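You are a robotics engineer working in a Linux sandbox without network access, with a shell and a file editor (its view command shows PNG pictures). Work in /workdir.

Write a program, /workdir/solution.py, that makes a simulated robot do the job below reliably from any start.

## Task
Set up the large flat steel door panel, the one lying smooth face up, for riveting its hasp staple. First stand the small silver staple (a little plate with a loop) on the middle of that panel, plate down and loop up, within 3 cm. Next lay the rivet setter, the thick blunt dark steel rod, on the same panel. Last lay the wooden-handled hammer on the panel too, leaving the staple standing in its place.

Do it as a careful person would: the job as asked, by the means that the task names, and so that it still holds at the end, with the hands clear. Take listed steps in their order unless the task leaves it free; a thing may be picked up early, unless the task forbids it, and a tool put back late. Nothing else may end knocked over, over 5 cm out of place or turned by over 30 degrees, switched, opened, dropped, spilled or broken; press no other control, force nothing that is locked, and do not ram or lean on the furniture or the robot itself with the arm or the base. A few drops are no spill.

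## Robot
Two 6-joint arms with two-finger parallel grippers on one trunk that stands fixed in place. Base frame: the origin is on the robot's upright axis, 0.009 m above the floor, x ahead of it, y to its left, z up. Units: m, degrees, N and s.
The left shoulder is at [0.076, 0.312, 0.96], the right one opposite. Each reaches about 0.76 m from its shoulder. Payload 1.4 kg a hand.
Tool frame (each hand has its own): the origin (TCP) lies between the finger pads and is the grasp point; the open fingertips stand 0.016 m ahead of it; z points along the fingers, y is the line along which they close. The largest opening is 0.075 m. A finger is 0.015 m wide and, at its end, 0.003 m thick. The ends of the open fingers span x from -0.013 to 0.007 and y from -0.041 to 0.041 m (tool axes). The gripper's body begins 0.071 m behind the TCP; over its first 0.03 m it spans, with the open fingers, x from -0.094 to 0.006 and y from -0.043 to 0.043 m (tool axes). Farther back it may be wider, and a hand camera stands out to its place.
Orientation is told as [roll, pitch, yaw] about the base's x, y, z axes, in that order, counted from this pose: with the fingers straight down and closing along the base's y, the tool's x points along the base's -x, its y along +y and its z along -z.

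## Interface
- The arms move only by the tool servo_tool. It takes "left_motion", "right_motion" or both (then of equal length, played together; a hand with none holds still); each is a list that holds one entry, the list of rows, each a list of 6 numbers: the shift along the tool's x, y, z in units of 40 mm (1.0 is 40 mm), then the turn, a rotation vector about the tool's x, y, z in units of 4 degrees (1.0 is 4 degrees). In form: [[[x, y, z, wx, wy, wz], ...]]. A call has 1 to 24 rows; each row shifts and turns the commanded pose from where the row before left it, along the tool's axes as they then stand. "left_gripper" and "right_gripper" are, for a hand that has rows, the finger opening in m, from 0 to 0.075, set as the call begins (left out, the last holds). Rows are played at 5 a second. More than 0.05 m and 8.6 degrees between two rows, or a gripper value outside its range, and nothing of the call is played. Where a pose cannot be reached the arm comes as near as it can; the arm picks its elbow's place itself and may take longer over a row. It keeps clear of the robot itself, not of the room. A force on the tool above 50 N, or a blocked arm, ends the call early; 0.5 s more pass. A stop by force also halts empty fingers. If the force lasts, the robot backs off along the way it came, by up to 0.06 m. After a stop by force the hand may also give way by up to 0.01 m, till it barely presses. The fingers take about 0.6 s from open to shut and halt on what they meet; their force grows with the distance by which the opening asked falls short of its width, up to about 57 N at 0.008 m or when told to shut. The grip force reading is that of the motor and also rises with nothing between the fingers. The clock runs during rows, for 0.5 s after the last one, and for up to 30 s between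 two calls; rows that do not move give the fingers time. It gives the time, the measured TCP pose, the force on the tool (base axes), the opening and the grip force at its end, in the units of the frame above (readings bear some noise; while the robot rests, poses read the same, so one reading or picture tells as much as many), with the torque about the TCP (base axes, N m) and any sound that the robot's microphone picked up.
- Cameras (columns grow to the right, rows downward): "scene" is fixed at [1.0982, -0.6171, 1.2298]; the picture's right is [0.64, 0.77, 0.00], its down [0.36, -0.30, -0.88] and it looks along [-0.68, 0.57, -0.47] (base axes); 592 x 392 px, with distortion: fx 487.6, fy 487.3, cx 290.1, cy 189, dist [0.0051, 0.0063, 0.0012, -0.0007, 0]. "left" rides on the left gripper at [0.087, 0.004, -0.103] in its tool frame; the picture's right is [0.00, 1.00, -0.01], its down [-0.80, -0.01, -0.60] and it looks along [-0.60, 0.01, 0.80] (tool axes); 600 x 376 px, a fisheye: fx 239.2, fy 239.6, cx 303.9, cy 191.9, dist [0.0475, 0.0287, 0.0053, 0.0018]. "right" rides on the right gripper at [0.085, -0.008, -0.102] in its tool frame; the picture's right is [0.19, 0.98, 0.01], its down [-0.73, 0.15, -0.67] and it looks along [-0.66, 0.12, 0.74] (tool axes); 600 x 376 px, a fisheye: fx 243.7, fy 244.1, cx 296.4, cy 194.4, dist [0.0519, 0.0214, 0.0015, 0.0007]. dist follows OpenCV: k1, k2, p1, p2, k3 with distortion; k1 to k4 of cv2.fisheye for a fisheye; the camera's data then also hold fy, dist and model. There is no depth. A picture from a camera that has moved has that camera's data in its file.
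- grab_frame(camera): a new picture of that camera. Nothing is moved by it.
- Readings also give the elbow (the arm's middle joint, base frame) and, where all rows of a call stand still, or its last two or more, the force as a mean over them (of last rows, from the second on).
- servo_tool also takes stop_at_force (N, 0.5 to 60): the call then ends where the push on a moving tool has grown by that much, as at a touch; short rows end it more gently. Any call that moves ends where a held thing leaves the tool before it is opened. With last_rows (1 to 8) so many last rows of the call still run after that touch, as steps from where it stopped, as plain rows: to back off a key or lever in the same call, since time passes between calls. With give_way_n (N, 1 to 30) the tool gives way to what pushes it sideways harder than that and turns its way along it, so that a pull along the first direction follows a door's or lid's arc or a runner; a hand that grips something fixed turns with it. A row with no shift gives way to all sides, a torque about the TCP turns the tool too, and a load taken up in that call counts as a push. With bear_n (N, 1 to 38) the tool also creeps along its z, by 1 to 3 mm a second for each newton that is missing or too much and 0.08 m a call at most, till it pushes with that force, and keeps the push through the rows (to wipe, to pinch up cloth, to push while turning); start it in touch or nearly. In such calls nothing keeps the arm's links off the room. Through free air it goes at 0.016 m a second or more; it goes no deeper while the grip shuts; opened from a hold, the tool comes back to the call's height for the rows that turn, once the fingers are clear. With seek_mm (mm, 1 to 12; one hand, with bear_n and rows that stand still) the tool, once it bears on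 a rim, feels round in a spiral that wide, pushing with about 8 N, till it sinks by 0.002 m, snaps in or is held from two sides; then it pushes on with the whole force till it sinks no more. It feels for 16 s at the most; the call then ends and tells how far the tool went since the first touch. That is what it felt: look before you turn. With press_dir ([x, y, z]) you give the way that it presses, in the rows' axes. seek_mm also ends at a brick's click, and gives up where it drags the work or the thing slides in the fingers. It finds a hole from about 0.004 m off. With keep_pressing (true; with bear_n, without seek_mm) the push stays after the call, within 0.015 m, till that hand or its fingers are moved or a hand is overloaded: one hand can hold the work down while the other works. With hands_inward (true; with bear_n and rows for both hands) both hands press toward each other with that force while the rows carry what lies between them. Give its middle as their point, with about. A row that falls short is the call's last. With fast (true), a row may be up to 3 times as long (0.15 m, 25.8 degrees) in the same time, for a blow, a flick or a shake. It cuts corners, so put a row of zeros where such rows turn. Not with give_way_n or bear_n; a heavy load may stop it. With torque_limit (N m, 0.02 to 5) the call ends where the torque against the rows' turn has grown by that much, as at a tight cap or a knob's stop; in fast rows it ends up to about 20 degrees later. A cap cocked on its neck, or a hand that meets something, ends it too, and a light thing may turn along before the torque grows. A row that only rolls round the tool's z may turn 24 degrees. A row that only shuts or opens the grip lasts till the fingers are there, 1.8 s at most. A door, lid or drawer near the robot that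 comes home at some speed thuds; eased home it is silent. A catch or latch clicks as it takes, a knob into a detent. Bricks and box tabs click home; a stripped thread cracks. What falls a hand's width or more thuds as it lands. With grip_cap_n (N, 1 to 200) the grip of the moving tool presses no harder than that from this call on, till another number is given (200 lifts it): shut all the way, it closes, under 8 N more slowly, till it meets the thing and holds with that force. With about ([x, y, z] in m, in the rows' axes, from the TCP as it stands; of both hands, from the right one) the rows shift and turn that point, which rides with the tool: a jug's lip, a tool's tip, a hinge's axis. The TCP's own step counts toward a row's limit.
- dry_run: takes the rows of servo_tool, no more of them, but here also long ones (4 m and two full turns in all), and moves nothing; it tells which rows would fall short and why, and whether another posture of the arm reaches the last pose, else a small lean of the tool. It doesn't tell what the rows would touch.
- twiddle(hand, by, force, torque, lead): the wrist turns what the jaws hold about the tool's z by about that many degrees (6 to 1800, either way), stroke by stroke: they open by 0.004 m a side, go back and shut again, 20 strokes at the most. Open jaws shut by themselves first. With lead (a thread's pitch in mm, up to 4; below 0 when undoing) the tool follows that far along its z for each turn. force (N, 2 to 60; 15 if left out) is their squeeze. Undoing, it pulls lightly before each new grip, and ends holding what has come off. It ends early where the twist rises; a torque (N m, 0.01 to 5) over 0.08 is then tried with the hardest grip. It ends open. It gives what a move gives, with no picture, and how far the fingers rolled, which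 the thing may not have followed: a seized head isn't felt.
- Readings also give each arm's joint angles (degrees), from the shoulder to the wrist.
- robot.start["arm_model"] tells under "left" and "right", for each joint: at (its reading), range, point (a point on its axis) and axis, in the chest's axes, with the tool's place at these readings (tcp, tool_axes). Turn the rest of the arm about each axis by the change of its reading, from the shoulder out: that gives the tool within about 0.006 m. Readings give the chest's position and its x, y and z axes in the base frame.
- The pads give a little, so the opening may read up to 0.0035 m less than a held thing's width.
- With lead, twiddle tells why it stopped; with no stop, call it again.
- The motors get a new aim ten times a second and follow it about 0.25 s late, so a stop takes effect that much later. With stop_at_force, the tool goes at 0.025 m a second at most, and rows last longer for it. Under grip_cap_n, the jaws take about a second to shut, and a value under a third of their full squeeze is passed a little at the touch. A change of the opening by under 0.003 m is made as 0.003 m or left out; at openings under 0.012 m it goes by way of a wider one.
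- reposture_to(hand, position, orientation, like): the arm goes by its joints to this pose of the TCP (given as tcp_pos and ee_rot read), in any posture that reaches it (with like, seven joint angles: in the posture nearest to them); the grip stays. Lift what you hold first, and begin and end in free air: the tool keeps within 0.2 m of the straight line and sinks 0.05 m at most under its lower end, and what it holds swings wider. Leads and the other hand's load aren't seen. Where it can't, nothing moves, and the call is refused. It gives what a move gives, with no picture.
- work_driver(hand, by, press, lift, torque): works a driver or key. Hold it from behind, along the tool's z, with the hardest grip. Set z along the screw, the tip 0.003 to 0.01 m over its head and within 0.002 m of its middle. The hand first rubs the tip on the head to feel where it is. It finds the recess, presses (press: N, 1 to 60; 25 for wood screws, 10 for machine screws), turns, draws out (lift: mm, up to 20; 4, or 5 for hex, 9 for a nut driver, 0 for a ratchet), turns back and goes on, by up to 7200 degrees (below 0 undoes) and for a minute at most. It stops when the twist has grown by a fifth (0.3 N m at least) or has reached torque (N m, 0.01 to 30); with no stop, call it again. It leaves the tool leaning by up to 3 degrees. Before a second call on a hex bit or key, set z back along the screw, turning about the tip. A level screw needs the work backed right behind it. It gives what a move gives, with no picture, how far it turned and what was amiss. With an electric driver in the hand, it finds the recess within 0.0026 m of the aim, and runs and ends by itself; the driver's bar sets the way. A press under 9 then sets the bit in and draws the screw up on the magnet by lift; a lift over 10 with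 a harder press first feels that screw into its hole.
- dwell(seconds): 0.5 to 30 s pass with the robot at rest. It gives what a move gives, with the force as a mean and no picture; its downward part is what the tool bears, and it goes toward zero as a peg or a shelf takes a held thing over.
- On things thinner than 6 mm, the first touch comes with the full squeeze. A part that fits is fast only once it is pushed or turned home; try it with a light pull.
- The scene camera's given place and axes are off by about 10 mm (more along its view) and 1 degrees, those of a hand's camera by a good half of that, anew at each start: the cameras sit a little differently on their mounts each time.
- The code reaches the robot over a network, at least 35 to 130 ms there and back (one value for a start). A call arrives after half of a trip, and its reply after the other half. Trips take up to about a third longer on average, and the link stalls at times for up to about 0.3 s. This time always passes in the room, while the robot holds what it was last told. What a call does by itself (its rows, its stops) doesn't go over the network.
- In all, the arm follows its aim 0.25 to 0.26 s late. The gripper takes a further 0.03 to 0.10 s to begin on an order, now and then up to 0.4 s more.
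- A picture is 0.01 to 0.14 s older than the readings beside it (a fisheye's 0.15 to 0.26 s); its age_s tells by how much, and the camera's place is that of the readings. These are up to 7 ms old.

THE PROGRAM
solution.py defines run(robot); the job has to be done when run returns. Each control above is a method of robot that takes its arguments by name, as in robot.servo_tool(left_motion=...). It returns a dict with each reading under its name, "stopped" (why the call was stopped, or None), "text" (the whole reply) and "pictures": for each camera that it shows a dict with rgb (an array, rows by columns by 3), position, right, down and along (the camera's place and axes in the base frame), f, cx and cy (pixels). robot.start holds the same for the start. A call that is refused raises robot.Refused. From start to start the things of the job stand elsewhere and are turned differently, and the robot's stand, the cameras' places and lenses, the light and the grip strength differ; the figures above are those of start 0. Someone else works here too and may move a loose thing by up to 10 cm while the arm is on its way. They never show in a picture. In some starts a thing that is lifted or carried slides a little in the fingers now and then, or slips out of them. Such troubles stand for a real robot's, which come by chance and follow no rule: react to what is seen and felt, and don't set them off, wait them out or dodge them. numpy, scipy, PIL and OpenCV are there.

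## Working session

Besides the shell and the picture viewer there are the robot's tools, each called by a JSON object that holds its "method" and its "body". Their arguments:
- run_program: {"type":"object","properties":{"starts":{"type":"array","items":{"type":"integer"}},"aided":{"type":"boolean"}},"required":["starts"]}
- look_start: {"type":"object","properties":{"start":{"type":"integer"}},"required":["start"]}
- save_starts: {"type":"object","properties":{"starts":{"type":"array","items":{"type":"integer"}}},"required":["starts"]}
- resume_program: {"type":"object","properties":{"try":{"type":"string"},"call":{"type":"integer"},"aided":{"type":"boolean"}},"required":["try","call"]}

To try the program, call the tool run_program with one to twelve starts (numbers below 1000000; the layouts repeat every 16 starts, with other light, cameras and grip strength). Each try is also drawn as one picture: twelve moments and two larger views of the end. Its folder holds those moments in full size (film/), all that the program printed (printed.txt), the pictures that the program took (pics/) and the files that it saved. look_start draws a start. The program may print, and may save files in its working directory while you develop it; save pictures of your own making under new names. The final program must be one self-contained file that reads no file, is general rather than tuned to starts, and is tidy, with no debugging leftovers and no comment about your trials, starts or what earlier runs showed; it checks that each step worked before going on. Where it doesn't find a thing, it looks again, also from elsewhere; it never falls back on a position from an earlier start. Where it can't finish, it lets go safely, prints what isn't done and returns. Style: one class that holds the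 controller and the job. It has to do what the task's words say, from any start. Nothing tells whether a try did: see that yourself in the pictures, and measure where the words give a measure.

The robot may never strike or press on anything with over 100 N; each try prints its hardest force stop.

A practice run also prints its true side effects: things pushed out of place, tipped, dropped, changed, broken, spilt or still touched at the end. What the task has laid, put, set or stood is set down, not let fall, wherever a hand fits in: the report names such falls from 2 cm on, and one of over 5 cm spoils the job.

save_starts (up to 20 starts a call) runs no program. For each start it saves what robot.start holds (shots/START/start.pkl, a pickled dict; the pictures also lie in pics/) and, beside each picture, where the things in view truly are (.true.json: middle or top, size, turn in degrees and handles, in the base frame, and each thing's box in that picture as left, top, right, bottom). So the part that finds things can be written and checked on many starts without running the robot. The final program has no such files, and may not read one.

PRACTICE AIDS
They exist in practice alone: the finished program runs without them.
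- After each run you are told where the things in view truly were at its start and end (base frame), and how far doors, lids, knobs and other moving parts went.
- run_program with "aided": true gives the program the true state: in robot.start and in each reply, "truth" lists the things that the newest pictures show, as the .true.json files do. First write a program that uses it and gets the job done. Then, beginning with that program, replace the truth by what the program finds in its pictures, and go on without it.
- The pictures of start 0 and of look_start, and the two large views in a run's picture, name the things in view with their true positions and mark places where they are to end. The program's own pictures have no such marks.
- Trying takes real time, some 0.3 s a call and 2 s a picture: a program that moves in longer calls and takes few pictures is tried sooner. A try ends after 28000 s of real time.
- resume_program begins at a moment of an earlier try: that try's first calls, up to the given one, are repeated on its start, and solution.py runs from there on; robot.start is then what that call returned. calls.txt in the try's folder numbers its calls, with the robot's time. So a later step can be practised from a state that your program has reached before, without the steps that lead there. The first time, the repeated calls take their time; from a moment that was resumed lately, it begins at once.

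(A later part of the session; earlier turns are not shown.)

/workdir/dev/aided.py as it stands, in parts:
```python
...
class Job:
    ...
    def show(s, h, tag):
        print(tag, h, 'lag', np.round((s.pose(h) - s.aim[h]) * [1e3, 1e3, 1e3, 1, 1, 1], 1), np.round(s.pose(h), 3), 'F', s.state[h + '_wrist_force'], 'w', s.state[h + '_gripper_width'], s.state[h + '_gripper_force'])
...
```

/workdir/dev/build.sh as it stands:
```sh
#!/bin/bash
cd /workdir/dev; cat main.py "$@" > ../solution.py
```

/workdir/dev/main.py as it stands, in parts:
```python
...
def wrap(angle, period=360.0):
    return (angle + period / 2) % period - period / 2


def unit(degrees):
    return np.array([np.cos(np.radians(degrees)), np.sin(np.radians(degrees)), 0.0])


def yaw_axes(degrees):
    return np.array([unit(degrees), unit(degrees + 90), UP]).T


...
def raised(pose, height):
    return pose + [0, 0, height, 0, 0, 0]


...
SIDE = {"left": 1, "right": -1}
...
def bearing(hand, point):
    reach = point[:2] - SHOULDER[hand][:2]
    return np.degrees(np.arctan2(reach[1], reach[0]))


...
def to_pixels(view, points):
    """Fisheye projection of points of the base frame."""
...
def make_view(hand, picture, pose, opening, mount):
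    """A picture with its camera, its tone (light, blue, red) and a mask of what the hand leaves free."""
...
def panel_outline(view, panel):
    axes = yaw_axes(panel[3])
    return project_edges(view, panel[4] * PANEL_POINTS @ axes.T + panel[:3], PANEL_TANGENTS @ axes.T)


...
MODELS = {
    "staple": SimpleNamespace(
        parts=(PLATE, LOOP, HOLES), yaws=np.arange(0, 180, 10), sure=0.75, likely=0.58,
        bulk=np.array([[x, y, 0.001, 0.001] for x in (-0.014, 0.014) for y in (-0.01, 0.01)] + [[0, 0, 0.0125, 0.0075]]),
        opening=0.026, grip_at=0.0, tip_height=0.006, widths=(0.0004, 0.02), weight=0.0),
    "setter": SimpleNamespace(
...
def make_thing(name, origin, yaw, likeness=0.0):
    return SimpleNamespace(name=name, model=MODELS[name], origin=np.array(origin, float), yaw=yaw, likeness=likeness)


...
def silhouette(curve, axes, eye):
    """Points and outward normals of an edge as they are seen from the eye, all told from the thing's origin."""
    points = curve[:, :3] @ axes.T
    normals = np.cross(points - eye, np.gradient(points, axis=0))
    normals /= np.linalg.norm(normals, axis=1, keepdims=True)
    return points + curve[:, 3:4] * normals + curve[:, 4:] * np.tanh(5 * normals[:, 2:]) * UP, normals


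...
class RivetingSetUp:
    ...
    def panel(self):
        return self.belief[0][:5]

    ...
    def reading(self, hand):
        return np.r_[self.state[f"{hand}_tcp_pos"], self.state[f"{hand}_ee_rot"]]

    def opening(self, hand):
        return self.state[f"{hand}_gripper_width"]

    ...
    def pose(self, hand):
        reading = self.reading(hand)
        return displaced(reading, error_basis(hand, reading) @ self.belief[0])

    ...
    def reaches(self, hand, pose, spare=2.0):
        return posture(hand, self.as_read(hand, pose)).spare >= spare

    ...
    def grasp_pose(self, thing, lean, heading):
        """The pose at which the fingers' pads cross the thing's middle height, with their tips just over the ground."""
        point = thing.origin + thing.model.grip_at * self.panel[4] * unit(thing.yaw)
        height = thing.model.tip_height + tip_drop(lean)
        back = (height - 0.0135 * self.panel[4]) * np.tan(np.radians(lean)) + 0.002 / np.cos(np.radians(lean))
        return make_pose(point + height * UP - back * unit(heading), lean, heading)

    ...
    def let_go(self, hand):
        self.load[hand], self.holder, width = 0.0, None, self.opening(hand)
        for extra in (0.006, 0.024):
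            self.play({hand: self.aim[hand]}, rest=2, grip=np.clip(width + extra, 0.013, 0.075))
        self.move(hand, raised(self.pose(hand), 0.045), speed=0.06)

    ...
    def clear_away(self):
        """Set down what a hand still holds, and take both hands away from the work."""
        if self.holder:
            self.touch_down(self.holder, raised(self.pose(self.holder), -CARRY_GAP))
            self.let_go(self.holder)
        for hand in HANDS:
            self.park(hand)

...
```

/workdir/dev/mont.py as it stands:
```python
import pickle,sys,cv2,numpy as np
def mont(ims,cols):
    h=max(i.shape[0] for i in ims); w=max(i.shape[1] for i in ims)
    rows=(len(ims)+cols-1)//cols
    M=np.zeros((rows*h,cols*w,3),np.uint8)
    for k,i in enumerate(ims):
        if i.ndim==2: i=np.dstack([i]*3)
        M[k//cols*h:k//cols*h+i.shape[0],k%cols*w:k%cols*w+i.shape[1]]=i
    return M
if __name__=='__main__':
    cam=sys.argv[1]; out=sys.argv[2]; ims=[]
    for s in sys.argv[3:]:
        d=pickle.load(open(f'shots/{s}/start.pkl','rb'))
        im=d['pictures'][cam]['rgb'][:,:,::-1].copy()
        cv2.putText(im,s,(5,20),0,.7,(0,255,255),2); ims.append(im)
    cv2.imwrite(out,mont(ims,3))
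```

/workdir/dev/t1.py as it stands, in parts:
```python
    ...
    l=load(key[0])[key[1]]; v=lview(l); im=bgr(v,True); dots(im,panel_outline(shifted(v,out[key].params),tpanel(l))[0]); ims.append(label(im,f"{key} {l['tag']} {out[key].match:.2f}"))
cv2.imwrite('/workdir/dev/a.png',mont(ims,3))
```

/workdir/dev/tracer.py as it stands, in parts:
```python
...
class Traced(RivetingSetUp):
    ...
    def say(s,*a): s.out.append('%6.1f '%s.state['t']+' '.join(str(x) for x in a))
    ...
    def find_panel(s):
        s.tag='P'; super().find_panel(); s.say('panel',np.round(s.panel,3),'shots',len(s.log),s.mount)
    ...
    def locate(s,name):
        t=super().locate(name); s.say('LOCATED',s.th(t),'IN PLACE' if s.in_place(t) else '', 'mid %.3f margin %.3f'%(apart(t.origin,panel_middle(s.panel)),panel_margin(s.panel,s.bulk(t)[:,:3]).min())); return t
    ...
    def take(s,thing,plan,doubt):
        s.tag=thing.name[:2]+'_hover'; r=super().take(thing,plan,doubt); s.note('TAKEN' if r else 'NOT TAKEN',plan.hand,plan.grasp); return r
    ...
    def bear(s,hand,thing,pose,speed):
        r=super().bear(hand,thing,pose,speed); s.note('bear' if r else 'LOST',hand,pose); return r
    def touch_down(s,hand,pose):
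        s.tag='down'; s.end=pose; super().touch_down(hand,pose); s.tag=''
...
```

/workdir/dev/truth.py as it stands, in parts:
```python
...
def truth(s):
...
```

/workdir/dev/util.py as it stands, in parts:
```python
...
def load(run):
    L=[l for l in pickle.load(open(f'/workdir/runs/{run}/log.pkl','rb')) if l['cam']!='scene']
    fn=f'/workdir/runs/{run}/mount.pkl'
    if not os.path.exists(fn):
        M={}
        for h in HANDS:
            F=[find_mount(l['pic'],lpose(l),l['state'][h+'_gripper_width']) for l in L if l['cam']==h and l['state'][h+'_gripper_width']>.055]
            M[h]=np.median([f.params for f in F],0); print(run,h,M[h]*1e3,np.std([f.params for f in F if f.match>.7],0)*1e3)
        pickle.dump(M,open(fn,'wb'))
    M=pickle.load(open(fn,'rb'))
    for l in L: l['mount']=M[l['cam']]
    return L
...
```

```bash
cd /workdir && grep -vE "step off|   look " runs/009_start201/trace.txt | cut -c1-170 | sed -n '1,200p' | awk '/LOCATED hammer/{c++} c>=2' | head -70; tail -1 runs/009_start201/trace.txt
```

```text
 188.5 LOCATED hammer [ 0.479 -0.499  0.818] yaw 336 L 0.58  mid 0.424 margin -0.194
 188.5 PLAN hammer right cost 1.7 rise 0.047 [  0.434  -0.479   0.838   0.     -8.    -24.   ] [  0.522  -0.237   0.87    0.     -8.    -37.099] gap 0.079
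 192.0     shift [-4.8 -1.2  0. ] shows True steep 0.75 hammer [ 0.475 -0.5    0.818] yaw 336 L 0.47
 196.1       settled off [-0.2 -0.9  0.3 -0.   0.1  0. ] lag [ 1.2 -0.8  6.8] w 0.052 load 0.0
 197.7       TAKEN off [ 0.5 -0.3 -0.   0.2 -0.1  0.2] lag [ 0.7  0.6 -0.3] w 0.023 load 0.0
 199.7       bear off [-2.2  1.6 -8.1  0.1  1.2  0. ] lag [ -8.3   4.4 -22.8] w 0.0228 load 7.1
 200.7       bear off [-1.8  1.6 -5.5  0.2  0.9  0. ] lag [ -9.7   5.3 -24.5] w 0.0228 load 8.7
 201.7       bear off [-0.4  1.1 -1.5  0.2  0.4  0. ] lag [-10.    5.6 -24.8] w 0.0228 load 9.2
 202.9       bear off [1.2 1.5 0.6 0.2 0.4 0.4] lag [ -9.4   5.  -23.8] w 0.0228 load 9.0
 204.3       bear off [0.2 1.1 1.1 0.4 0.1 0.3] lag [-10.6   3.3 -23. ] w 0.0228 load 8.6
 205.5       bear off [ 0.5  1.4  7.2  0.8 -0.7  0.4] lag [-10.2   2.2 -16.5] w 0.0228 load 7.0
 206.7       bear off [ -6.5 -19.8   7.5  -2.6  -1.4  -1.1] lag [-15.3 -20.1 -12.3] w 0.0228 load 5.4
 207.9       bear off [-13.9 -44.3   4.4  -7.8  -2.4  -2.6] lag [-20.6 -45.3 -11.6] w 0.0228 load 4.2
 209.1       bear off [ -7.7 -45.2   0.6  -7.8  -3.9  -2.5] lag [-12.8 -46.5 -12.4] w 0.0228 load 4.1
 210.3       bear off [ -4.9 -45.8  -0.   -7.4  -4.5  -2.5] lag [ -9.7 -47.5 -13.4] w 0.0228 load 4.1
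 233.1 panel [  0.499  -0.016   0.849 -92.525   1.134] shots 40 {'left': array([-0.0057,  0.0029,  0.0169]), 'right': array([ 0.0017, -0.001 , -0.0033])}
 243.6     seen 40 hammer [ 0.55  -0.326  0.817] yaw 312 L 0.37 | hammer [ 0.528 -0.343  0.817] yaw 298 L 0.32
 243.6 LOCATED hammer [ 0.55  -0.326  0.817] yaw 312 L 0.37  mid 0.313 margin -0.069
 243.6 PLAN hammer right cost 12.8 rise 0.047 [  0.516  -0.288   0.837   0.    -14.    -48.   ] [  0.412  -0.146   0.869   0.    -14.    -77.628] gap -0.023
 248.6     shift [0. 0. 0.] shows False steep 0.69 hammer [ 0.542 -0.32   0.817] yaw 310 L 0.30
 251.6       settled off [ 0.6 -0.3 27.9  0.8 -0.6  0. ] lag [ 1.1 -0.8 31.6] w 0.0513 load 0.0
 251.6       NOT TAKEN off [ 0.6 -0.3 27.9  0.8 -0.6  0. ] lag [ 1.1 -0.8 31.6] w 0.0513 load 0.0
 260.5     seen 42 hammer [ 0.551 -0.326  0.817] yaw 310 L 0.39 | hammer [ 0.527 -0.345  0.817] yaw 298 L 0.35
 260.5 LOCATED hammer [ 0.551 -0.326  0.817] yaw 310 L 0.39  mid 0.313 margin -0.068
 260.5 PLAN hammer right cost 12.9 rise 0.047 [  0.517  -0.286   0.837   0.    -35.    -49.5  ] [  0.411  -0.144   0.868   0.    -35.    -77.716] gap -0.021
 265.8     shift [0. 0. 0.] shows False steep 0.54 hammer [ 0.545 -0.319  0.817] yaw 312 L 0.32
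 269.8       settled off [ 8.4  0.8 28.4  2.2 -2.3 -1.3] lag [ 9.6  0.4 38.7] w 0.0517 load 0.0
 269.8       NOT TAKEN off [ 8.4  0.8 28.4  2.2 -2.3 -1.3] lag [ 9.6  0.4 38.7] w 0.0517 load 0.0
 278.4     seen 44 hammer [ 0.528 -0.35   0.817] yaw 298 L 0.37 | hammer [ 0.552 -0.33   0.817] yaw 312 L 0.37
 280.9     seen 45 hammer [ 0.552 -0.328  0.818] yaw 314 L 0.34 | hammer [ 0.523 -0.319  0.818] yaw 306 L 0.34
 283.4     seen 46 hammer [ 0.552 -0.329  0.818] yaw 312 L 0.36 | hammer [ 0.528 -0.349  0.818] yaw 298 L 0.36
 283.4 LOCATED hammer [ 0.552 -0.329  0.818] yaw 312 L 0.36  mid 0.316 margin -0.072
 283.4 PLAN hammer right cost 12.9 rise 0.047 [  0.518  -0.291   0.838   0.    -14.    -48.   ] [  0.412  -0.146   0.87    0.    -14.    -77.671] gap -0.020
 288.4     shift [0. 0. 0.] shows False steep 0.69 hammer [ 0.542 -0.323  0.818] yaw 312 L 0.32
 292.5       settled off [-0.  -0.  26.8  0.7 -0.3 -0.2] lag [ 0.3 -1.2 32.7] w 0.0517 load 0.0
 292.5       NOT TAKEN off [-0.  -0.  26.8  0.7 -0.3 -0.2] lag [ 0.3 -1.2 32.7] w 0.0517 load 0.0
 301.0     seen 48 hammer [ 0.529 -0.35   0.818] yaw 298 L 0.37 | hammer [ 0.551 -0.33   0.818] yaw 312 L 0.35
 303.4     seen 49 hammer [ 0.522 -0.318  0.818] yaw 306 L 0.34 | hammer [ 0.548 -0.325  0.818] yaw 314 L 0.31
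 306.0     seen 50 hammer [ 0.55  -0.328  0.818] yaw 312 L 0.35 | hammer [ 0.527 -0.345  0.818] yaw 298 L 0.34
 309.1     seen 51 hammer [ 0.552 -0.329  0.818] yaw 310 L 0.47 | hammer [ 0.525 -0.313  0.818] yaw 306 L 0.32
 309.1 LOCATED hammer [ 0.552 -0.329  0.818] yaw 310 L 0.47  mid 0.316 margin -0.071
 309.1 PLAN hammer right cost 13.3 rise 0.047 [  0.519  -0.288   0.838   0.    -26.    -50.5  ] [  0.412  -0.144   0.869   0.    -26.    -77.621] gap -0.020
 315.5     shift [0. 0. 0.] shows False steep 0.61 hammer [ 0.544 -0.325  0.818] yaw 314 L 0.33
 319.5       settled off [ 1.8  0.1 27.6  1.  -0.9 -0.4] lag [ 2.1 -1.2 36.7] w 0.0515 load 0.0
 319.5       NOT TAKEN off [ 1.8  0.1 27.6  1.  -0.9 -0.4] lag [ 2.1 -1.2 36.7] w 0.0515 load 0.0
 328.9     seen 53 hammer [ 0.55  -0.329  0.818] yaw 313 L 0.35 | hammer [ 0.528 -0.349  0.818] yaw 298 L 0.34
 331.3     seen 54 hammer [ 0.525 -0.349  0.818] yaw 297 L 0.32 | hammer [ 0.55  -0.329  0.818] yaw 312 L 0.32
 333.8     seen 55 hammer [ 0.527 -0.35   0.818] yaw 298 L 0.35 | hammer [ 0.526 -0.325  0.818] yaw 305 L 0.35
 344.4 panel [  0.499  -0.016   0.848 -92.579   1.136] shots 61 {'left': array([-0.0056,  0.0031,  0.017 ]), 'right': array([ 0.0017, -0.0009, -0.0034])}
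 355.3     seen 61 hammer [ 0.553 -0.327  0.816] yaw 312 L 0.47 | hammer [ 0.558 -0.324  0.816] yaw 314 L 0.33
 355.3 LOCATED hammer [ 0.553 -0.327  0.816] yaw 312 L 0.47  mid 0.315 margin -0.071
 355.3 PLAN hammer right cost 14.1 rise 0.047 [  0.517  -0.288   0.836   0.    -38.    -47.5  ] [  0.411  -0.166   0.868   0.    -38.    -77.579] gap -0.021
 362.0     shift [0. 0. 0.] shows False steep 0.51 hammer [ 0.546 -0.324  0.816] yaw 306 L 0.32
 366.2       settled off [ 7.5  0.5 28.9  1.9 -2.2 -1.2] lag [ 9.2  0.7 40.6] w 0.0519 load 0.0
 366.2       NOT TAKEN off [ 7.5  0.5 28.9  1.9 -2.2 -1.2] lag [ 9.2  0.7 40.6] w 0.0519 load 0.0
 375.3     seen 63 hammer [ 0.555 -0.332  0.816] yaw 316 L 0.37 | hammer [ 0.53  -0.351  0.816] yaw 300 L 0.35
 375.3 LOCATED hammer [ 0.555 -0.332  0.816] yaw 316 L 0.37  mid 0.319 margin -0.076
 375.3 PLAN hammer right cost 13.5 rise 0.047 [  0.519  -0.297   0.836   0.     -8.    -44.   ] [  0.401  -0.146   0.868   0.     -8.    -77.619] gap -0.019
 380.4     shift [0. 0. 0.] shows False steep 0.73 hammer [ 0.543 -0.339  0.816] yaw 310 L 0.32
 383.4       settled off [-0.6 -0.4 28.5  0.6 -0.4 -0.1] lag [-1.4 -1.5 31.3] w 0.0513 load 0.0
 383.4       NOT TAKEN off [-0.6 -0.4 28.5  0.6 -0.4 -0.1] lag [-1.4 -1.5 31.3] w 0.0513 load 0.0
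 392.4     seen 65 hammer [ 0.555 -0.332  0.816] yaw 316 L 0.36 | hammer [ 0.529 -0.352  0.816] yaw 298 L 0.36
 392.4 LOCATED hammer [ 0.555 -0.332  0.816] yaw 316 L 0.36  mid 0.320 margin -0.077
 392.4 PLAN hammer right cost 13.8 rise 0.047 [  0.517  -0.296   0.836   0.    -26.    -43.5  ] [  0.402  -0.144   0.868   0.    -26.    -77.566] gap -0.018
 397.5     shift [-6.2  2.9  0. ] shows True steep 0.61 hammer [ 0.547 -0.328  0.816] yaw 316 L 0.30
 401.6       settled off [ 4.1  0.  28.9  1.2 -1.4 -0.4] lag [ 5.3 -1.3 38.6] w 0.0513 load 0.0
 401.6       NOT TAKEN off [ 4.1  0.  28.9  1.2 -1.4 -0.4] lag [ 5.3 -1.3 38.6] w 0.0513 load 0.0
 410.4     seen 67 hammer [ 0.528 -0.352  0.816] yaw 298 L 0.35 | hammer [ 0.553 -0.331  0.816] yaw 314 L 0.35
 412.9     seen 68 hammer [ 0.527 -0.353  0.817] yaw 298 L 0.34 | hammer [ 0.551 -0.333  0.817] yaw 313 L 0.32
 415.4     seen 69 hammer [ 0.523 -0.321  0.817] yaw 306 L 0.36 | hammer [ 0.529 -0.354  0.817] yaw 298 L 0.35
 440.6 END cpu 56 pictures 76
```

View /workdir/runs/009_start201/film.png

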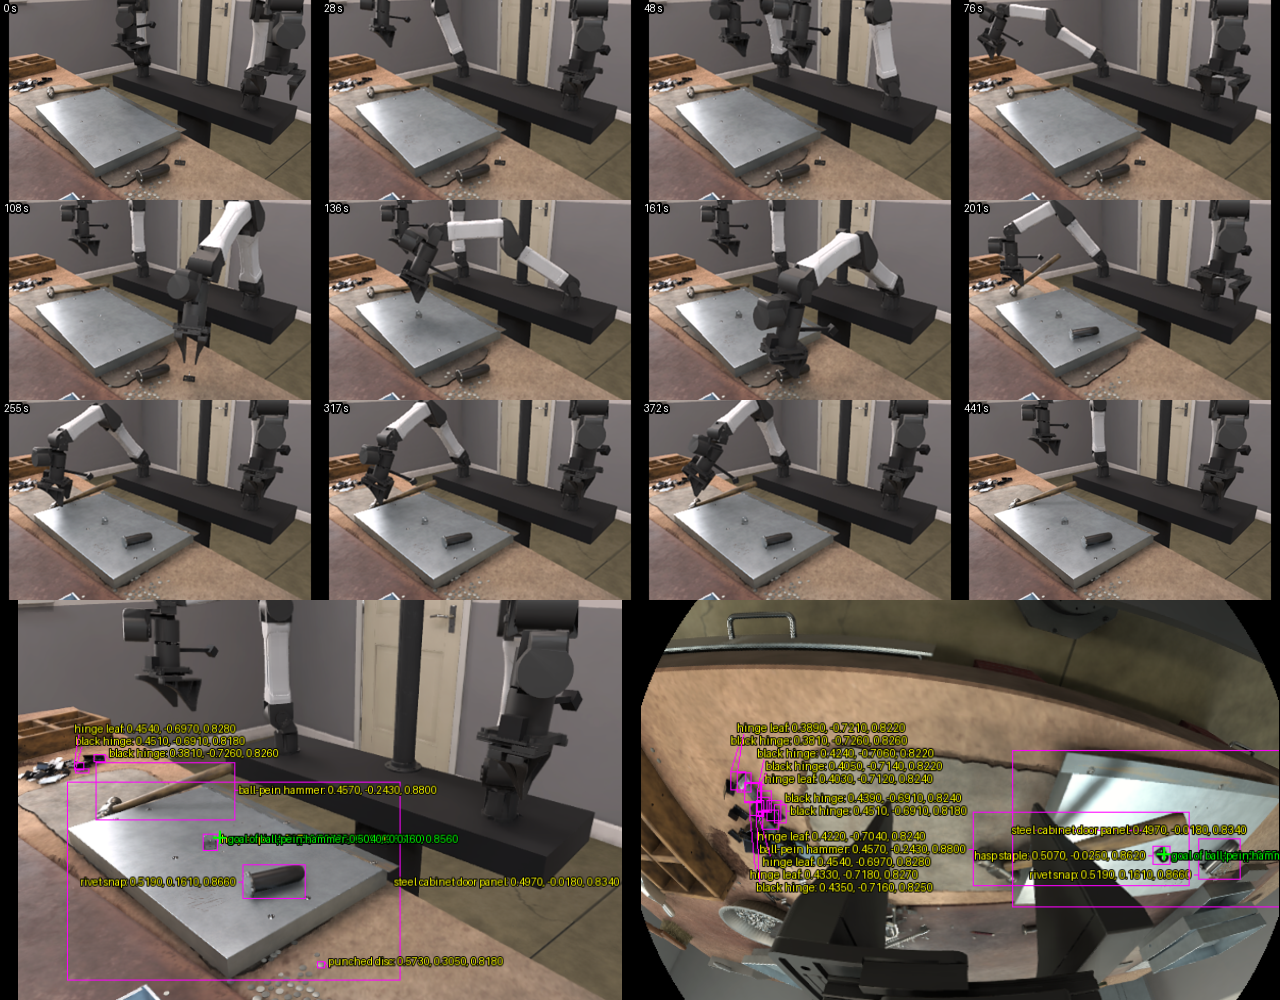

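```bash
cd /workdir && cat > dev/show.py <<'E'
# show.py RUN i j k ... -> dev/a.png : logged pictures with the fitted outlines
import sys,pickle; sys.path.insert(0,'/workdir/dev')
from main import *
from mont import mont
def lview(l):
    v=make_view(l['cam'],l['pic'],l['pose'],l['opening'],l.get('mount',np.zeros(3)))
    if 'placed' in l: v.place,v.axes,v.panel=l['placed']
    return v
def dots(im,px,col):
    for p in px:
        if np.all(np.abs(p)<5000): cv2.circle(im,tuple(np.round(p).astype(int).tolist()),1,col,-1)
def draw(l,text,marks=True):
    im=l['pic']['rgb'][:,:,::-1].astype(np.uint8).copy()
    if 'placed' in l and marks:
        v=lview(l); dots(im,panel_outline(v,v.panel)[0][::2],(0,255,0))
        for n,o,y,L in l.get('things',[]):
            dots(im,to_pixels(v,np.vstack([silhouette(c*v.panel[4],yaw_axes(y),v.place-o)[0] for p in MODELS[n].parts[:2 if n=='hammer' else 1] for c in p[0]])[::2]+o),{'staple':(0,0,255),'setter':(255,0,255),'hammer':(255,255,0)}[n])
    cv2.putText(im,text,(5,20),0,.6,(0,255,255),1); return im
def log(run): return pickle.load(open(f'/workdir/runs/{run}/log.pkl','rb'))
if __name__=='__main__':
    ims=[]
    for a in sys.argv[1:]:
        if '_' in a: run=a; L=log(a)
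        else: ims.append(draw(L[int(a)],f"{run} {a} {L[int(a)]['tag']}"))
    cv2.imwrite('/workdir/dev/a.png',mont(ims,2 if len(ims)<5 else 3))
E
python3 dev/show.py 009_start200 2 5 6 12; grep -E "leads|LOCATED" runs/009_start201/trace.txt | head -9 | cut -c1-200
```

```text
  21.3   leads hammer [ 0.478 -0.496  0.817] yaw 338 L 0.49 | hammer [ 0.201 -0.393  0.817] yaw 162 L 0.34 | hammer [ 0.465 -0.696  0.817] yaw 128 L 0.27
  30.1 LOCATED hammer [ 0.481 -0.497  0.817] yaw 339 L 0.60  mid 0.422 margin -0.192
  30.1   leads setter [ 0.486 -0.729  0.817] yaw 110 L 0.40 | setter [ 0.522 -0.707  0.817] yaw 116 L 0.35 | setter [ 0.411 -0.703  0.817] yaw 33 L 0.34
  51.3   leads setter [0.569 0.279 0.816] yaw 165 L 0.50 | setter [0.302 0.327 0.816] yaw 83 L 0.38 | setter [ 0.313 -0.326  0.816] yaw 170 L 0.35
  58.5 LOCATED setter [0.573 0.277 0.816] yaw 162 L 0.80  mid 0.362 margin -0.103
  58.5   leads staple [0.3   0.218 0.816] yaw 82 L 0.56 | staple [ 0.452 -0.703  0.816] yaw 30 L 0.55 | staple [ 0.566 -0.713  0.816] yaw 38 L 0.52
  81.0   leads staple [0.472 0.29  0.817] yaw 120 L 0.64 | staple [ 0.304 -0.329  0.817] yaw 172 L 0.47 | staple [0.373 0.223 0.817] yaw 82 L 0.44
  93.4 LOCATED staple [0.509 0.353 0.817] yaw 120 L 0.89  mid 0.429 margin -0.185
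 102.0 LOCATED staple [0.509 0.352 0.817] yaw 120 L 0.87  mid 0.430 margin -0.186
```

View /workdir/dev/a.png

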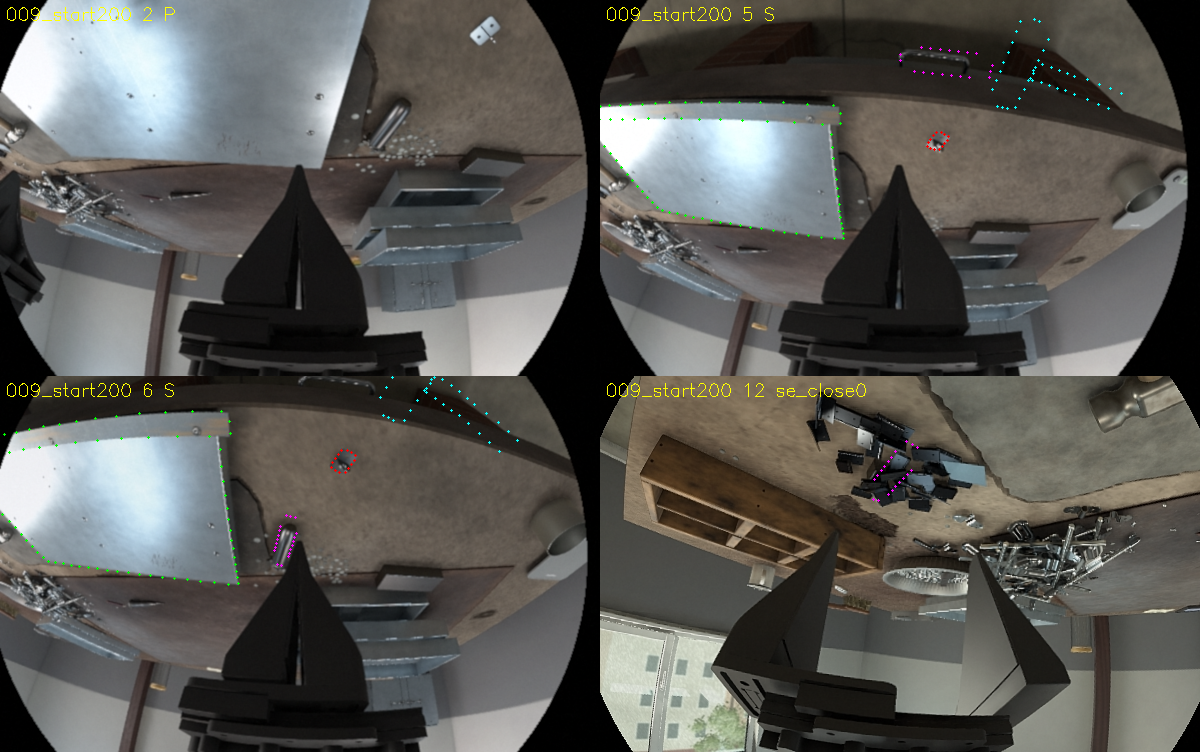

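```bash
cd /workdir
python3 - <<'E'
import pickle,cv2,sys
sys.path.insert(0,'dev')
from mont import mont
ims=[]
for run,tags in (('007_start15',('se_over','ha_over')),('007_start12',('ha_over',))):
  for i,l in enumerate(pickle.load(open(f'runs/{run}/log.pkl','rb'))):
    if l['tag'] in tags:
      im=l['pic']['rgb'][:376,:,::-1].copy(); cv2.putText(im,f"{run} {i} {l['tag']}",(5,20),0,.6,(0,255,255),1); ims.append(im)
cv2.imwrite('dev/a.png',mont(ims,3))
E
```

```text
(no output)
```

View /workdir/dev/a.png

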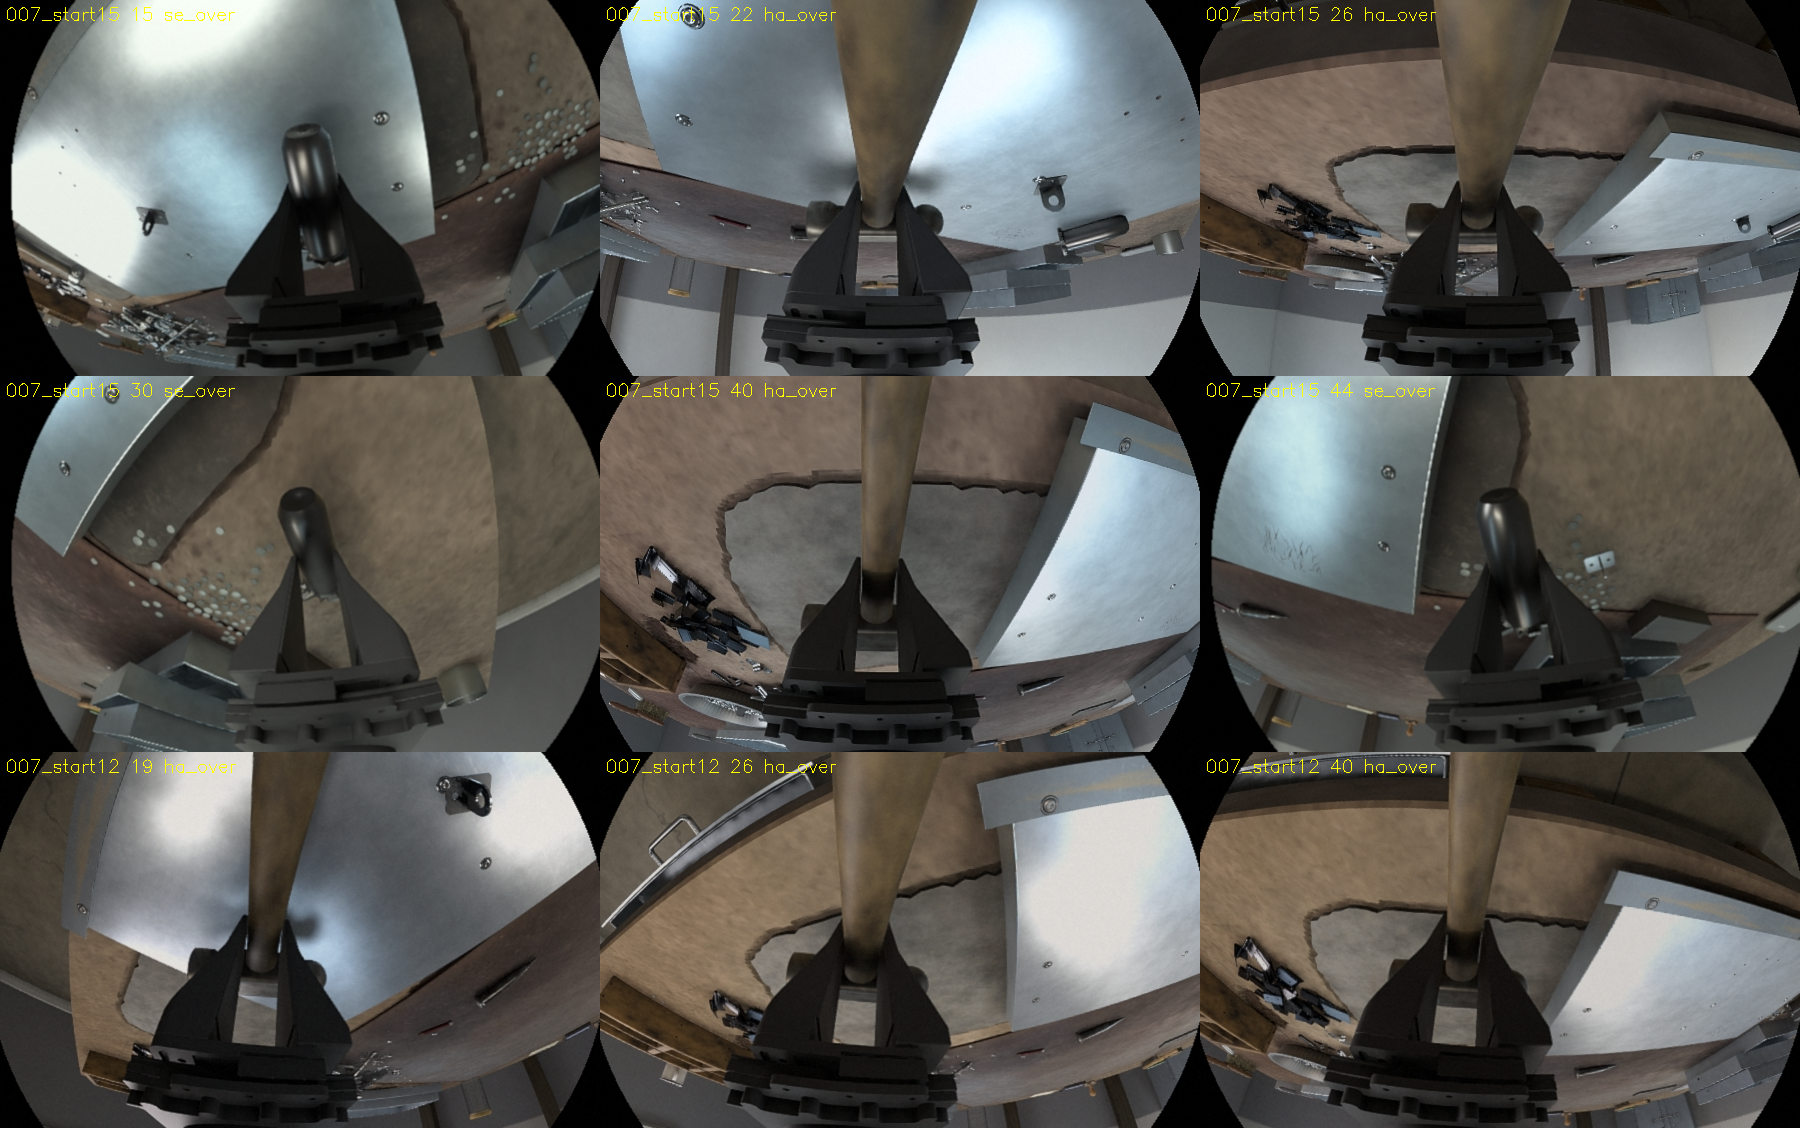

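```bash
cd /workdir/dev && cat > exp1.py <<'E'
NAMES={'staple':'hasp staple','setter':'rivet snap','hammer':'ball-pein hammer'}
class Exp(Traced):
    def shot(s,hand):
        r=s.robot.grab_frame(camera=hand); s.truth.update({t['name']:t for t in r['truth']}); p=r['pictures'][hand]
        s.log.append(dict(tag=s.tag,cam=hand,pic=dict(p),pose=s.reading(hand),opening=s.opening(hand),truth=dict(s.truth),mount=s.mount[hand],true_pose=s.pose(hand),panel=s.panel.copy(),seen=[t['name'] for t in r['truth']]))
        return hand,p,s.reading(hand),s.opening(hand)
    def cap(s,hand,n): s.state=s.robot.servo_tool(**{hand+'_motion':[[[0]*6]],'grip_cap_n':n})
    def trial(s,name,lean,off,cap,tip=None):
        thing=s.locate(name); hand='right' if name=='hammer' else 'left'; thing.model.grip_at=-off/1000
        b=bearing(hand,thing.origin); heading=b+wrap(thing.yaw-b,180)
        while not s.reaches(hand,raised(s.grasp_pose(thing,lean,heading),.047)) and lean<45: lean+=2
        plan=SimpleNamespace(hand=hand,grasp=s.grasp_pose(thing,lean,heading),rise=.047); s.cap(hand,cap)
        if s.take(thing,plan,False):
            w=s.opening(hand); s.tag=name[:2]+'_shut'; s.shot(hand); s.log[-1]['thing']=(name,thing.origin.copy(),thing.yaw); t0=s.truth[NAMES[name]]; p0=s.pose(hand)
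            s.load[hand]=thing.model.weight*s.panel[4]**3; up=raised(plan.grasp,.047); ok=True
            for p,sp in ((up,.06),(up,.06),(up+[0,.03*-SIDE[hand],0,0,0,0],.1),(up,.1)): ok=ok and s.bear(hand,thing,p,sp)
            s.tag=name[:2]+'_lift'; s.shot(hand); t=s.truth[NAMES[name]]
            s.say('RESULT',name,'lean',lean,'off',off,'cap',cap,'force',s.state[hand+'_gripper_force'],'held' if ok else 'LOST','tilt',t0['tilt'],t['tilt'],'rise err %.0f'%(1e3*(t['centre'][2]-t0['centre'][2]-s.pose(hand)[2]+p0[2])),'w %.1f%+.1f'%(w*1e3,(s.opening(hand)-w)*1e3))
            if ok: s.touch_down(hand,plan.grasp)
        else: s.say('RESULT',name,'lean',lean,'off',off,'not taken')
        s.let_go(hand)
    def run(s):
        s.truth={}; s.find_panel()
        for n in ('hammer','setter'):
            t=[t for t in s.robot.start['truth'] if t['name']==NAMES[n]] or [s.truth[NAMES[n]]]; t=t[0]; yaw=t['yaw']+80*(n=='setter')
            s.things[n]=make_thing(n,np.r_[t['centre'][:2],s.bench]+.119*s.panel[4]*unit(yaw)*(n=='hammer'),yaw)
        for cap in (200,30):
            for lean,off in ((8,42),(8,50),(8,35),(28,42),(28,50),(28,33)): s.trial('hammer',lean,off,cap)
        for off,cap in ((0,200),(20,20),(-20,20)): s.trial('setter',8,off,cap)
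        s.clear_away()
Traced_=Traced; Traced=Exp
E
./build.sh tracer.py exp1.py; cd ..; python3 -c "import solution"
```

```text
(no output)
```

{"method": "run_program", "body": {"starts": [201,202,203], "aided": true}}

```text
start 201: the program ran to its end; ended at 468 s after 386 calls; force stops 0; side effects: none; picture: runs/010_start201/film.png
truly, at the start (base frame, m): hasp staple middle [0.472, 0.289, 0.828], turned 124.0 degrees; steel cabinet door panel middle [0.483, -0.075, 0.834], turned -97.0 degrees; rivet snap middle [0.568, 0.276, 0.832], turned -97.0 degrees; ball-pein hammer middle [0.36, -0.445, 0.83], turned -22.0 degrees; punched disc middle [0.573, 0.305, 0.818], turned -46.0 degrees; old punched disc middle [0.614, 0.358, 0.818], turned -28.0 degrees; old punched disc middle [0.596, 0.307, 0.818], turned -14.0 degrees; old punched disc middle [0.593, 0.293, 0.818], turned -33.0 degrees; punched disc middle [0.616, 0.339, 0.818], turned -66.0 degrees; old punched disc middle [0.621, 0.348, 0.818], turned -55.0 degrees; punched disc middle [0.614, 0.327, 0.818], turned -54.0 degrees; small tin middle [0.488, 0.778, 0.848], turned -97.0 degrees; punched disc middle [0.621, 0.316, 0.818], turned -81.0 degrees; old punched disc middle [0.634, 0.349, 0.818], turned -27.0 degrees; old punched disc middle [0.63, 0.337, 0.818], turned -15.0 degrees; old punched disc middle [0.631, 0.321, 0.818], turned -20.0 degrees
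truly, at the end (base frame, m): hasp staple middle [0.472, 0.289, 0.828], turned 124.0 degrees; steel cabinet door panel middle [0.483, -0.075, 0.834], turned -97.0 degrees; rivet snap middle [0.579, 0.301, 0.833], turned -96.0 degrees; ball-pein hammer middle [0.31, -0.439, 0.829], turned -17.0 degrees; punched disc middle [0.554, 0.318, 0.818], turned 36.0 degrees; black hinge middle [0.439, -0.691, 0.824], turned -153.0 degrees; hinge leaf middle [0.403, -0.712, 0.824], turned to 0.0 degrees (shut 0.0, open -180.0); hinge leaf middle [0.422, -0.704, 0.824], turned to 0.0 degrees (shut 0.0, open -180.0); black hinge middle [0.405, -0.714, 0.822], turned -147.0 degrees; black hinge middle [0.381, -0.726, 0.826], turned -58.0 degrees; black hinge middle [0.424, -0.706, 0.822], turned -145.0 degrees; hinge leaf middle [0.389, -0.721, 0.822], turned to -58.2 degrees (shut 0.0, open -180.0); black hinge middle [0.451, -0.691, 0.818], turned -157.0 degrees; hinge leaf middle [0.454, -0.697, 0.828], turned to -87.2 degrees (shut 0.0, open -180.0); hinge leaf middle [0.433, -0.718, 0.827], turned to 0.0 degrees (shut 0.0, open -180.0); black hinge middle [0.435, -0.716, 0.825], turned -52.0 degrees
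truly, parts that move: hinge leaf turns from 0 (shut) to -180 (open) degrees: 0 at the start, 0 to 0 on the way, 0 at the end; hinge leaf turns from 0 (shut) to -180 (open) degrees: 0 at the start, 0 to 0 on the way, 0 at the end; hinge leaf turns from 0 (shut) to -180 (open) degrees: 0 at the start, 0 to 0 on the way, 0 at the end; hinge leaf turns from 0 (shut) to -180 (open) degrees: -19.5 at the start, -19.5 to -19.5 on the way, -19.5 at the end; hinge leaf turns from 0 (shut) to -180 (open) degrees: -87.2 at the start, -87.2 to -87.2 on the way, -87.2 at the end; hinge leaf turns from 0 (shut) to -180 (open) degrees: 0 at the start, 0 to 0 on the way, 0 at the end; hinge leaf turns from 0 (shut) to -180 (open) degrees: 0 at the start, 0 to 0 on the way, 0 at the end; hinge leaf turns from 0 (shut) to -180 (open) degrees: 0 at the start, 0 to 0 on the way, 0 at the end

start 202: the program ran to its end; ended at 502 s after 403 calls; force stops 0; side effects: none; picture: runs/010_start202/film.png
truly, at the start (base frame, m): hasp staple middle [0.434, 0.3, 0.844], turned -72.0 degrees; steel cabinet door panel middle [0.551, 0.007, 0.85], turned 4.0 degrees; rivet snap middle [0.541, 0.352, 0.849], turned -87.0 degrees; ball-pein hammer middle [0.455, -0.435, 0.846], turned 6.0 degrees; left drawer middle [0.532, 0.423, 0.633], slid to 0.0 (shut 0.0, open 0.349); steel backing bar middle [0.598, 0.623, 0.847], turned -86.0 degrees; black hinge middle [0.593, -0.635, 0.841], turned -148.0 degrees; black hinge middle [0.602, -0.633, 0.834], turned -148.0 degrees; hinge leaf middle [0.595, -0.638, 0.837], turned to -14.5 degrees (shut 0.0, open -180.0); hinge leaf middle [0.578, -0.652, 0.845], turned to 0.0 degrees (shut 0.0, open -180.0); hinge leaf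 middle [0.559, -0.662, 0.842], turned to 0.0 degrees (shut 0.0, open -180.0); black hinge middle [0.58, -0.653, 0.843], turned -134.0 degrees; hinge leaf middle [0.606, -0.639, 0.845], turned to -86.8 degrees (shut 0.0, open -180.0); black hinge middle [0.562, -0.663, 0.84], turned -135.0 degrees; black hinge middle [0.658, -0.602, 0.837], turned -143.0 degrees; hinge leaf middle [0.641, -0.618, 0.84], turned to 0.0 degrees (shut 0.0, open -180.0)
truly, at the end (base frame, m): hasp staple middle [0.434, 0.3, 0.844], turned -72.0 degrees; steel cabinet door panel middle [0.551, 0.007, 0.85], turned 4.0 degrees; rivet snap middle [0.538, 0.349, 0.849], turned -87.0 degrees; ball-pein hammer middle [0.337, -0.485, 0.841], turned 7.0 degrees; old punched disc middle [0.539, 0.373, 0.834], turned -39.0 degrees; punched disc middle [0.531, 0.318, 0.834], turned -29.0 degrees; old punched disc middle [0.562, 0.388, 0.834], turned 51.0 degrees; old punched disc middle [0.547, 0.296, 0.834], turned -31.0 degrees; old punched disc middle [0.572, 0.441, 0.834], turned -17.0 degrees; old punched disc middle [0.573, 0.381, 0.834], turned -6.0 degrees; old punched disc middle [0.576, 0.396, 0.834], turned -50.0 degrees; punched disc middle [0.578, 0.422, 0.834], turned -56.0 degrees; punched disc middle [0.578, 0.411, 0.834], turned -44.0 degrees; old punched disc middle [0.581, 0.433, 0.834], turned -45.0 degrees; punched disc middle [0.579, 0.456, 0.834], turned -48.0 degrees; punched disc middle [0.581, 0.384, 0.834], turned -112.0 degrees
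truly, parts that move: left drawer slides from 0 (shut) to 349 (open) mm: 0 at the start, 0 to 0 on the way, 0 at the end; hinge leaf turns from 0 (shut) to -180 (open) degrees: -14.5 at the start, -14.5 to -14.1 on the way, -14.1 at the end; hinge leaf turns from 0 (shut) to -180 (open) degrees: 0 at the start, 0 to 0 on the way, 0 at the end; hinge leaf turns from 0 (shut) to -180 (open) degrees: 0 at the start, 0 to 0 on the way, 0 at the end; hinge leaf turns from 0 (shut) to -180 (open) degrees: -86.8 at the start, -86.8 to -86.8 on the way, -86.8 at the end; hinge leaf turns from 0 (shut) to -180 (open) degrees: 0 at the start, 0 to 0 on the way, 0 at the end; hinge leaf turns from 0 (shut) to -180 (open) degrees: 0 at the start, 0 to 0 on the way, 0 at the end; hinge leaf turns from 0 (shut) to -180 (open) degrees: -17.8 at the start, -17.8 to -17.8 on the way, -17.8 at the end

start 203: the program ran to its end; ended at 486 s after 387 calls; force stops 0; side effects: none; picture: runs/010_start203/film.png
truly, at the start (base frame, m): hasp staple middle [0.457, 0.44, 0.83], turned 7.0 degrees; steel cabinet door panel middle [0.51, -0.021, 0.836], turned -88.0 degrees; rivet snap middle [0.537, 0.338, 0.834], turned -88.0 degrees; ball-pein hammer middle [0.44, -0.439, 0.831], turned 20.0 degrees
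truly, at the end (base frame, m): 
truly, parts that move: hinge leaf turns from 0 (shut) to -180 (open) degrees: 0 at the start, 0 to 0 on the way, 0 at the end; hinge leaf turns from 0 (shut) to -180 (open) degrees: -18.4 at the start, -18.4 to -18.4 on the way, -18.4 at the end; hinge leaf turns from 0 (shut) to -180 (open) degrees: 0 at the start, 0 to 0 on the way, 0 at the end; hinge leaf turns from 0 (shut) to -180 (open) degrees: -86.8 at the start, -86.8 to -86.8 on the way, -86.8 at the end; hinge leaf turns from 0 (shut) to -180 (open) degrees: -14.4 at the start, -14.4 to -13.9 on the way, -13.9 at the end; hinge leaf turns from 0 (shut) to -180 (open) degrees: 0 at the start, 0 to 0 on the way, 0 at the end; hinge leaf turns from 0 (shut) to -180 (open) degrees: 0 at the start, 0 to 0 on the way, 0 at the end; hinge leaf turns from 0 (shut) to -180 (open) degrees: 0 at the start, 0 to 0 on the way, 0 at the end
```

```bash
cd /workdir; for r in runs/010_*; do echo $r; grep -E "RESULT|!!|Error" $r/trace.txt | cut -c8-150; done
```

```text
runs/010_start201
RESULT hammer lean 8 off 42 cap 200 force 49.8 held tilt 2 36 rise err 43 w 23.0+0.0
RESULT hammer lean 8 off 50 cap 200 force 50.4 held tilt 2 39 rise err 40 w 23.5-0.2
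RESULT hammer lean 8 off 35 cap 200 force 50.1 held tilt 2 2 rise err -2 w 22.4+0.0
RESULT hammer lean 28 off 42 cap 200 force 50.0 held tilt 2 19 rise err 22 w 23.1-0.1
RESULT hammer lean 28 off 50 cap 200 force 49.8 held tilt 2 19 rise err 20 w 23.6-0.1
RESULT hammer lean 28 off 33 cap 200 force 50.0 held tilt 2 3 rise err -3 w 22.4+0.0
RESULT hammer lean 8 off 42 cap 30 force 29.9 held tilt 2 41 rise err 47 w 23.1+0.0
RESULT hammer lean 8 off 50 cap 30 force 29.6 held tilt 2 39 rise err 39 w 23.6+0.0
RESULT hammer lean 8 off 35 cap 30 force 28.8 held tilt 2 39 rise err 50 w 23.0+0.0
RESULT hammer lean 28 off 42 cap 30 force 28.3 held tilt 2 18 rise err 24 w 23.1+0.0
RESULT hammer lean 28 off 50 cap 30 force 28.9 held tilt 2 19 rise err 20 w 23.6+0.0
RESULT hammer lean 28 off 33 cap 30 force 29.7 held tilt 2 18 rise err 26 w 22.8+0.0
RESULT setter lean 14 off 0 cap 200 force 49.6 held tilt 87 88 rise err -1 w 26.4+0.0
!! stopped in row 7 (left hand): the held thing left the tool; the commanded pose is now the measured one []
RESULT setter lean 20 off 20 cap 20 force 0.0 LOST tilt 87 86 rise err -56 w 32.1-17.0
RESULT setter lean 22 off -20 not taken
runs/010_start202
RESULT hammer lean 10 off 42 cap 200 force 55.2 held tilt 2 39 rise err 46 w 23.4+0.0
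RESULT hammer lean 8 off 50 cap 200 force 54.7 held tilt 2 36 rise err 38 w 23.9-0.2
RESULT hammer lean 8 off 35 cap 200 force 54.7 held tilt 2 40 rise err 54 w 22.9-0.3
RESULT hammer lean 28 off 42 cap 200 force 54.9 held tilt 2 18 rise err 22 w 23.4+0.0
RESULT hammer lean 28 off 50 cap 200 force 55.0 held tilt 2 20 rise err 23 w 23.4+0.0
RESULT hammer lean 28 off 33 cap 200 force 55.1 held tilt 2 18 rise err 26 w 22.9+0.0
RESULT hammer lean 8 off 42 cap 30 force 26.5 held tilt 2 40 rise err 48 w 23.4+0.0
RESULT hammer lean 8 off 50 cap 30 force 27.7 held tilt 2 39 rise err 42 w 24.2-0.3
RESULT hammer lean 8 off 35 cap 30 force 25.9 held tilt 2 39 rise err 54 w 22.9+0.0
RESULT hammer lean 28 off 42 cap 30 force 27.2 held tilt 3 19 rise err 24 w 23.7+0.0
RESULT hammer lean 28 off 50 cap 30 force 27.0 held tilt 3 20 rise err 24 w 23.9+0.0
RESULT hammer lean 28 off 33 cap 30 force 26.7 held tilt 3 18 rise err 28 w 23.1-0.2
RESULT setter lean 8 off 0 cap 200 force 54.6 held tilt 86 86 rise err -1 w 26.5+0.0
RESULT setter lean 12 off 20 not taken
RESULT setter lean 8 off -20 cap 20 force 16.6 held tilt 86 86 rise err -1 w 28.1-1.8
runs/010_start203
RESULT hammer lean 8 off 42 cap 200 force 53.3 held tilt 2 38 rise err 46 w 22.8+0.0
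RESULT hammer lean 8 off 50 cap 200 force 54.0 held tilt 2 40 rise err 43 w 23.5+0.0
RESULT hammer lean 8 off 35 cap 200 force 53.8 held tilt 2 4 rise err 1 w 22.4+0.0
RESULT hammer lean 28 off 42 cap 200 force 54.1 held tilt 2 19 rise err 24 w 22.8+0.0
RESULT hammer lean 28 off 50 cap 200 force 54.2 held tilt 2 19 rise err 20 w 23.5+0.0
!! stopped in row 7 (right hand): the held thing left the tool; the commanded pose is now the measured one []
RESULT hammer lean 28 off 33 cap 200 force 37.7 LOST tilt 2 2 rise err -59 w 22.4-22.4
RESULT hammer lean 8 off 42 cap 30 force 26.5 held tilt 2 40 rise err 48 w 23.1+0.0
RESULT hammer lean 8 off 50 cap 30 force 26.5 held tilt 2 39 rise err 42 w 23.5+0.0
RESULT hammer lean 8 off 35 cap 30 force 31.6 held tilt 2 40 rise err 52 w 22.8-0.4
RESULT hammer lean 28 off 42 cap 30 force 31.4 held tilt 2 19 rise err 22 w 23.5-0.4
RESULT hammer lean 28 off 50 cap 30 force 25.8 held tilt 2 20 rise err 22 w 23.5+0.0
RESULT hammer lean 28 off 33 cap 30 force 30.9 held tilt 2 20 rise err 28 w 22.8-0.4
RESULT setter lean 8 off 0 cap 200 force 53.7 held tilt 87 87 rise err -0 w 26.2+0.0
RESULT setter lean 12 off 20 not taken
RESULT setter lean 8 off -20 cap 20 force 15.9 held tilt 87 92 rise err -1 w 26.2-0.4
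```

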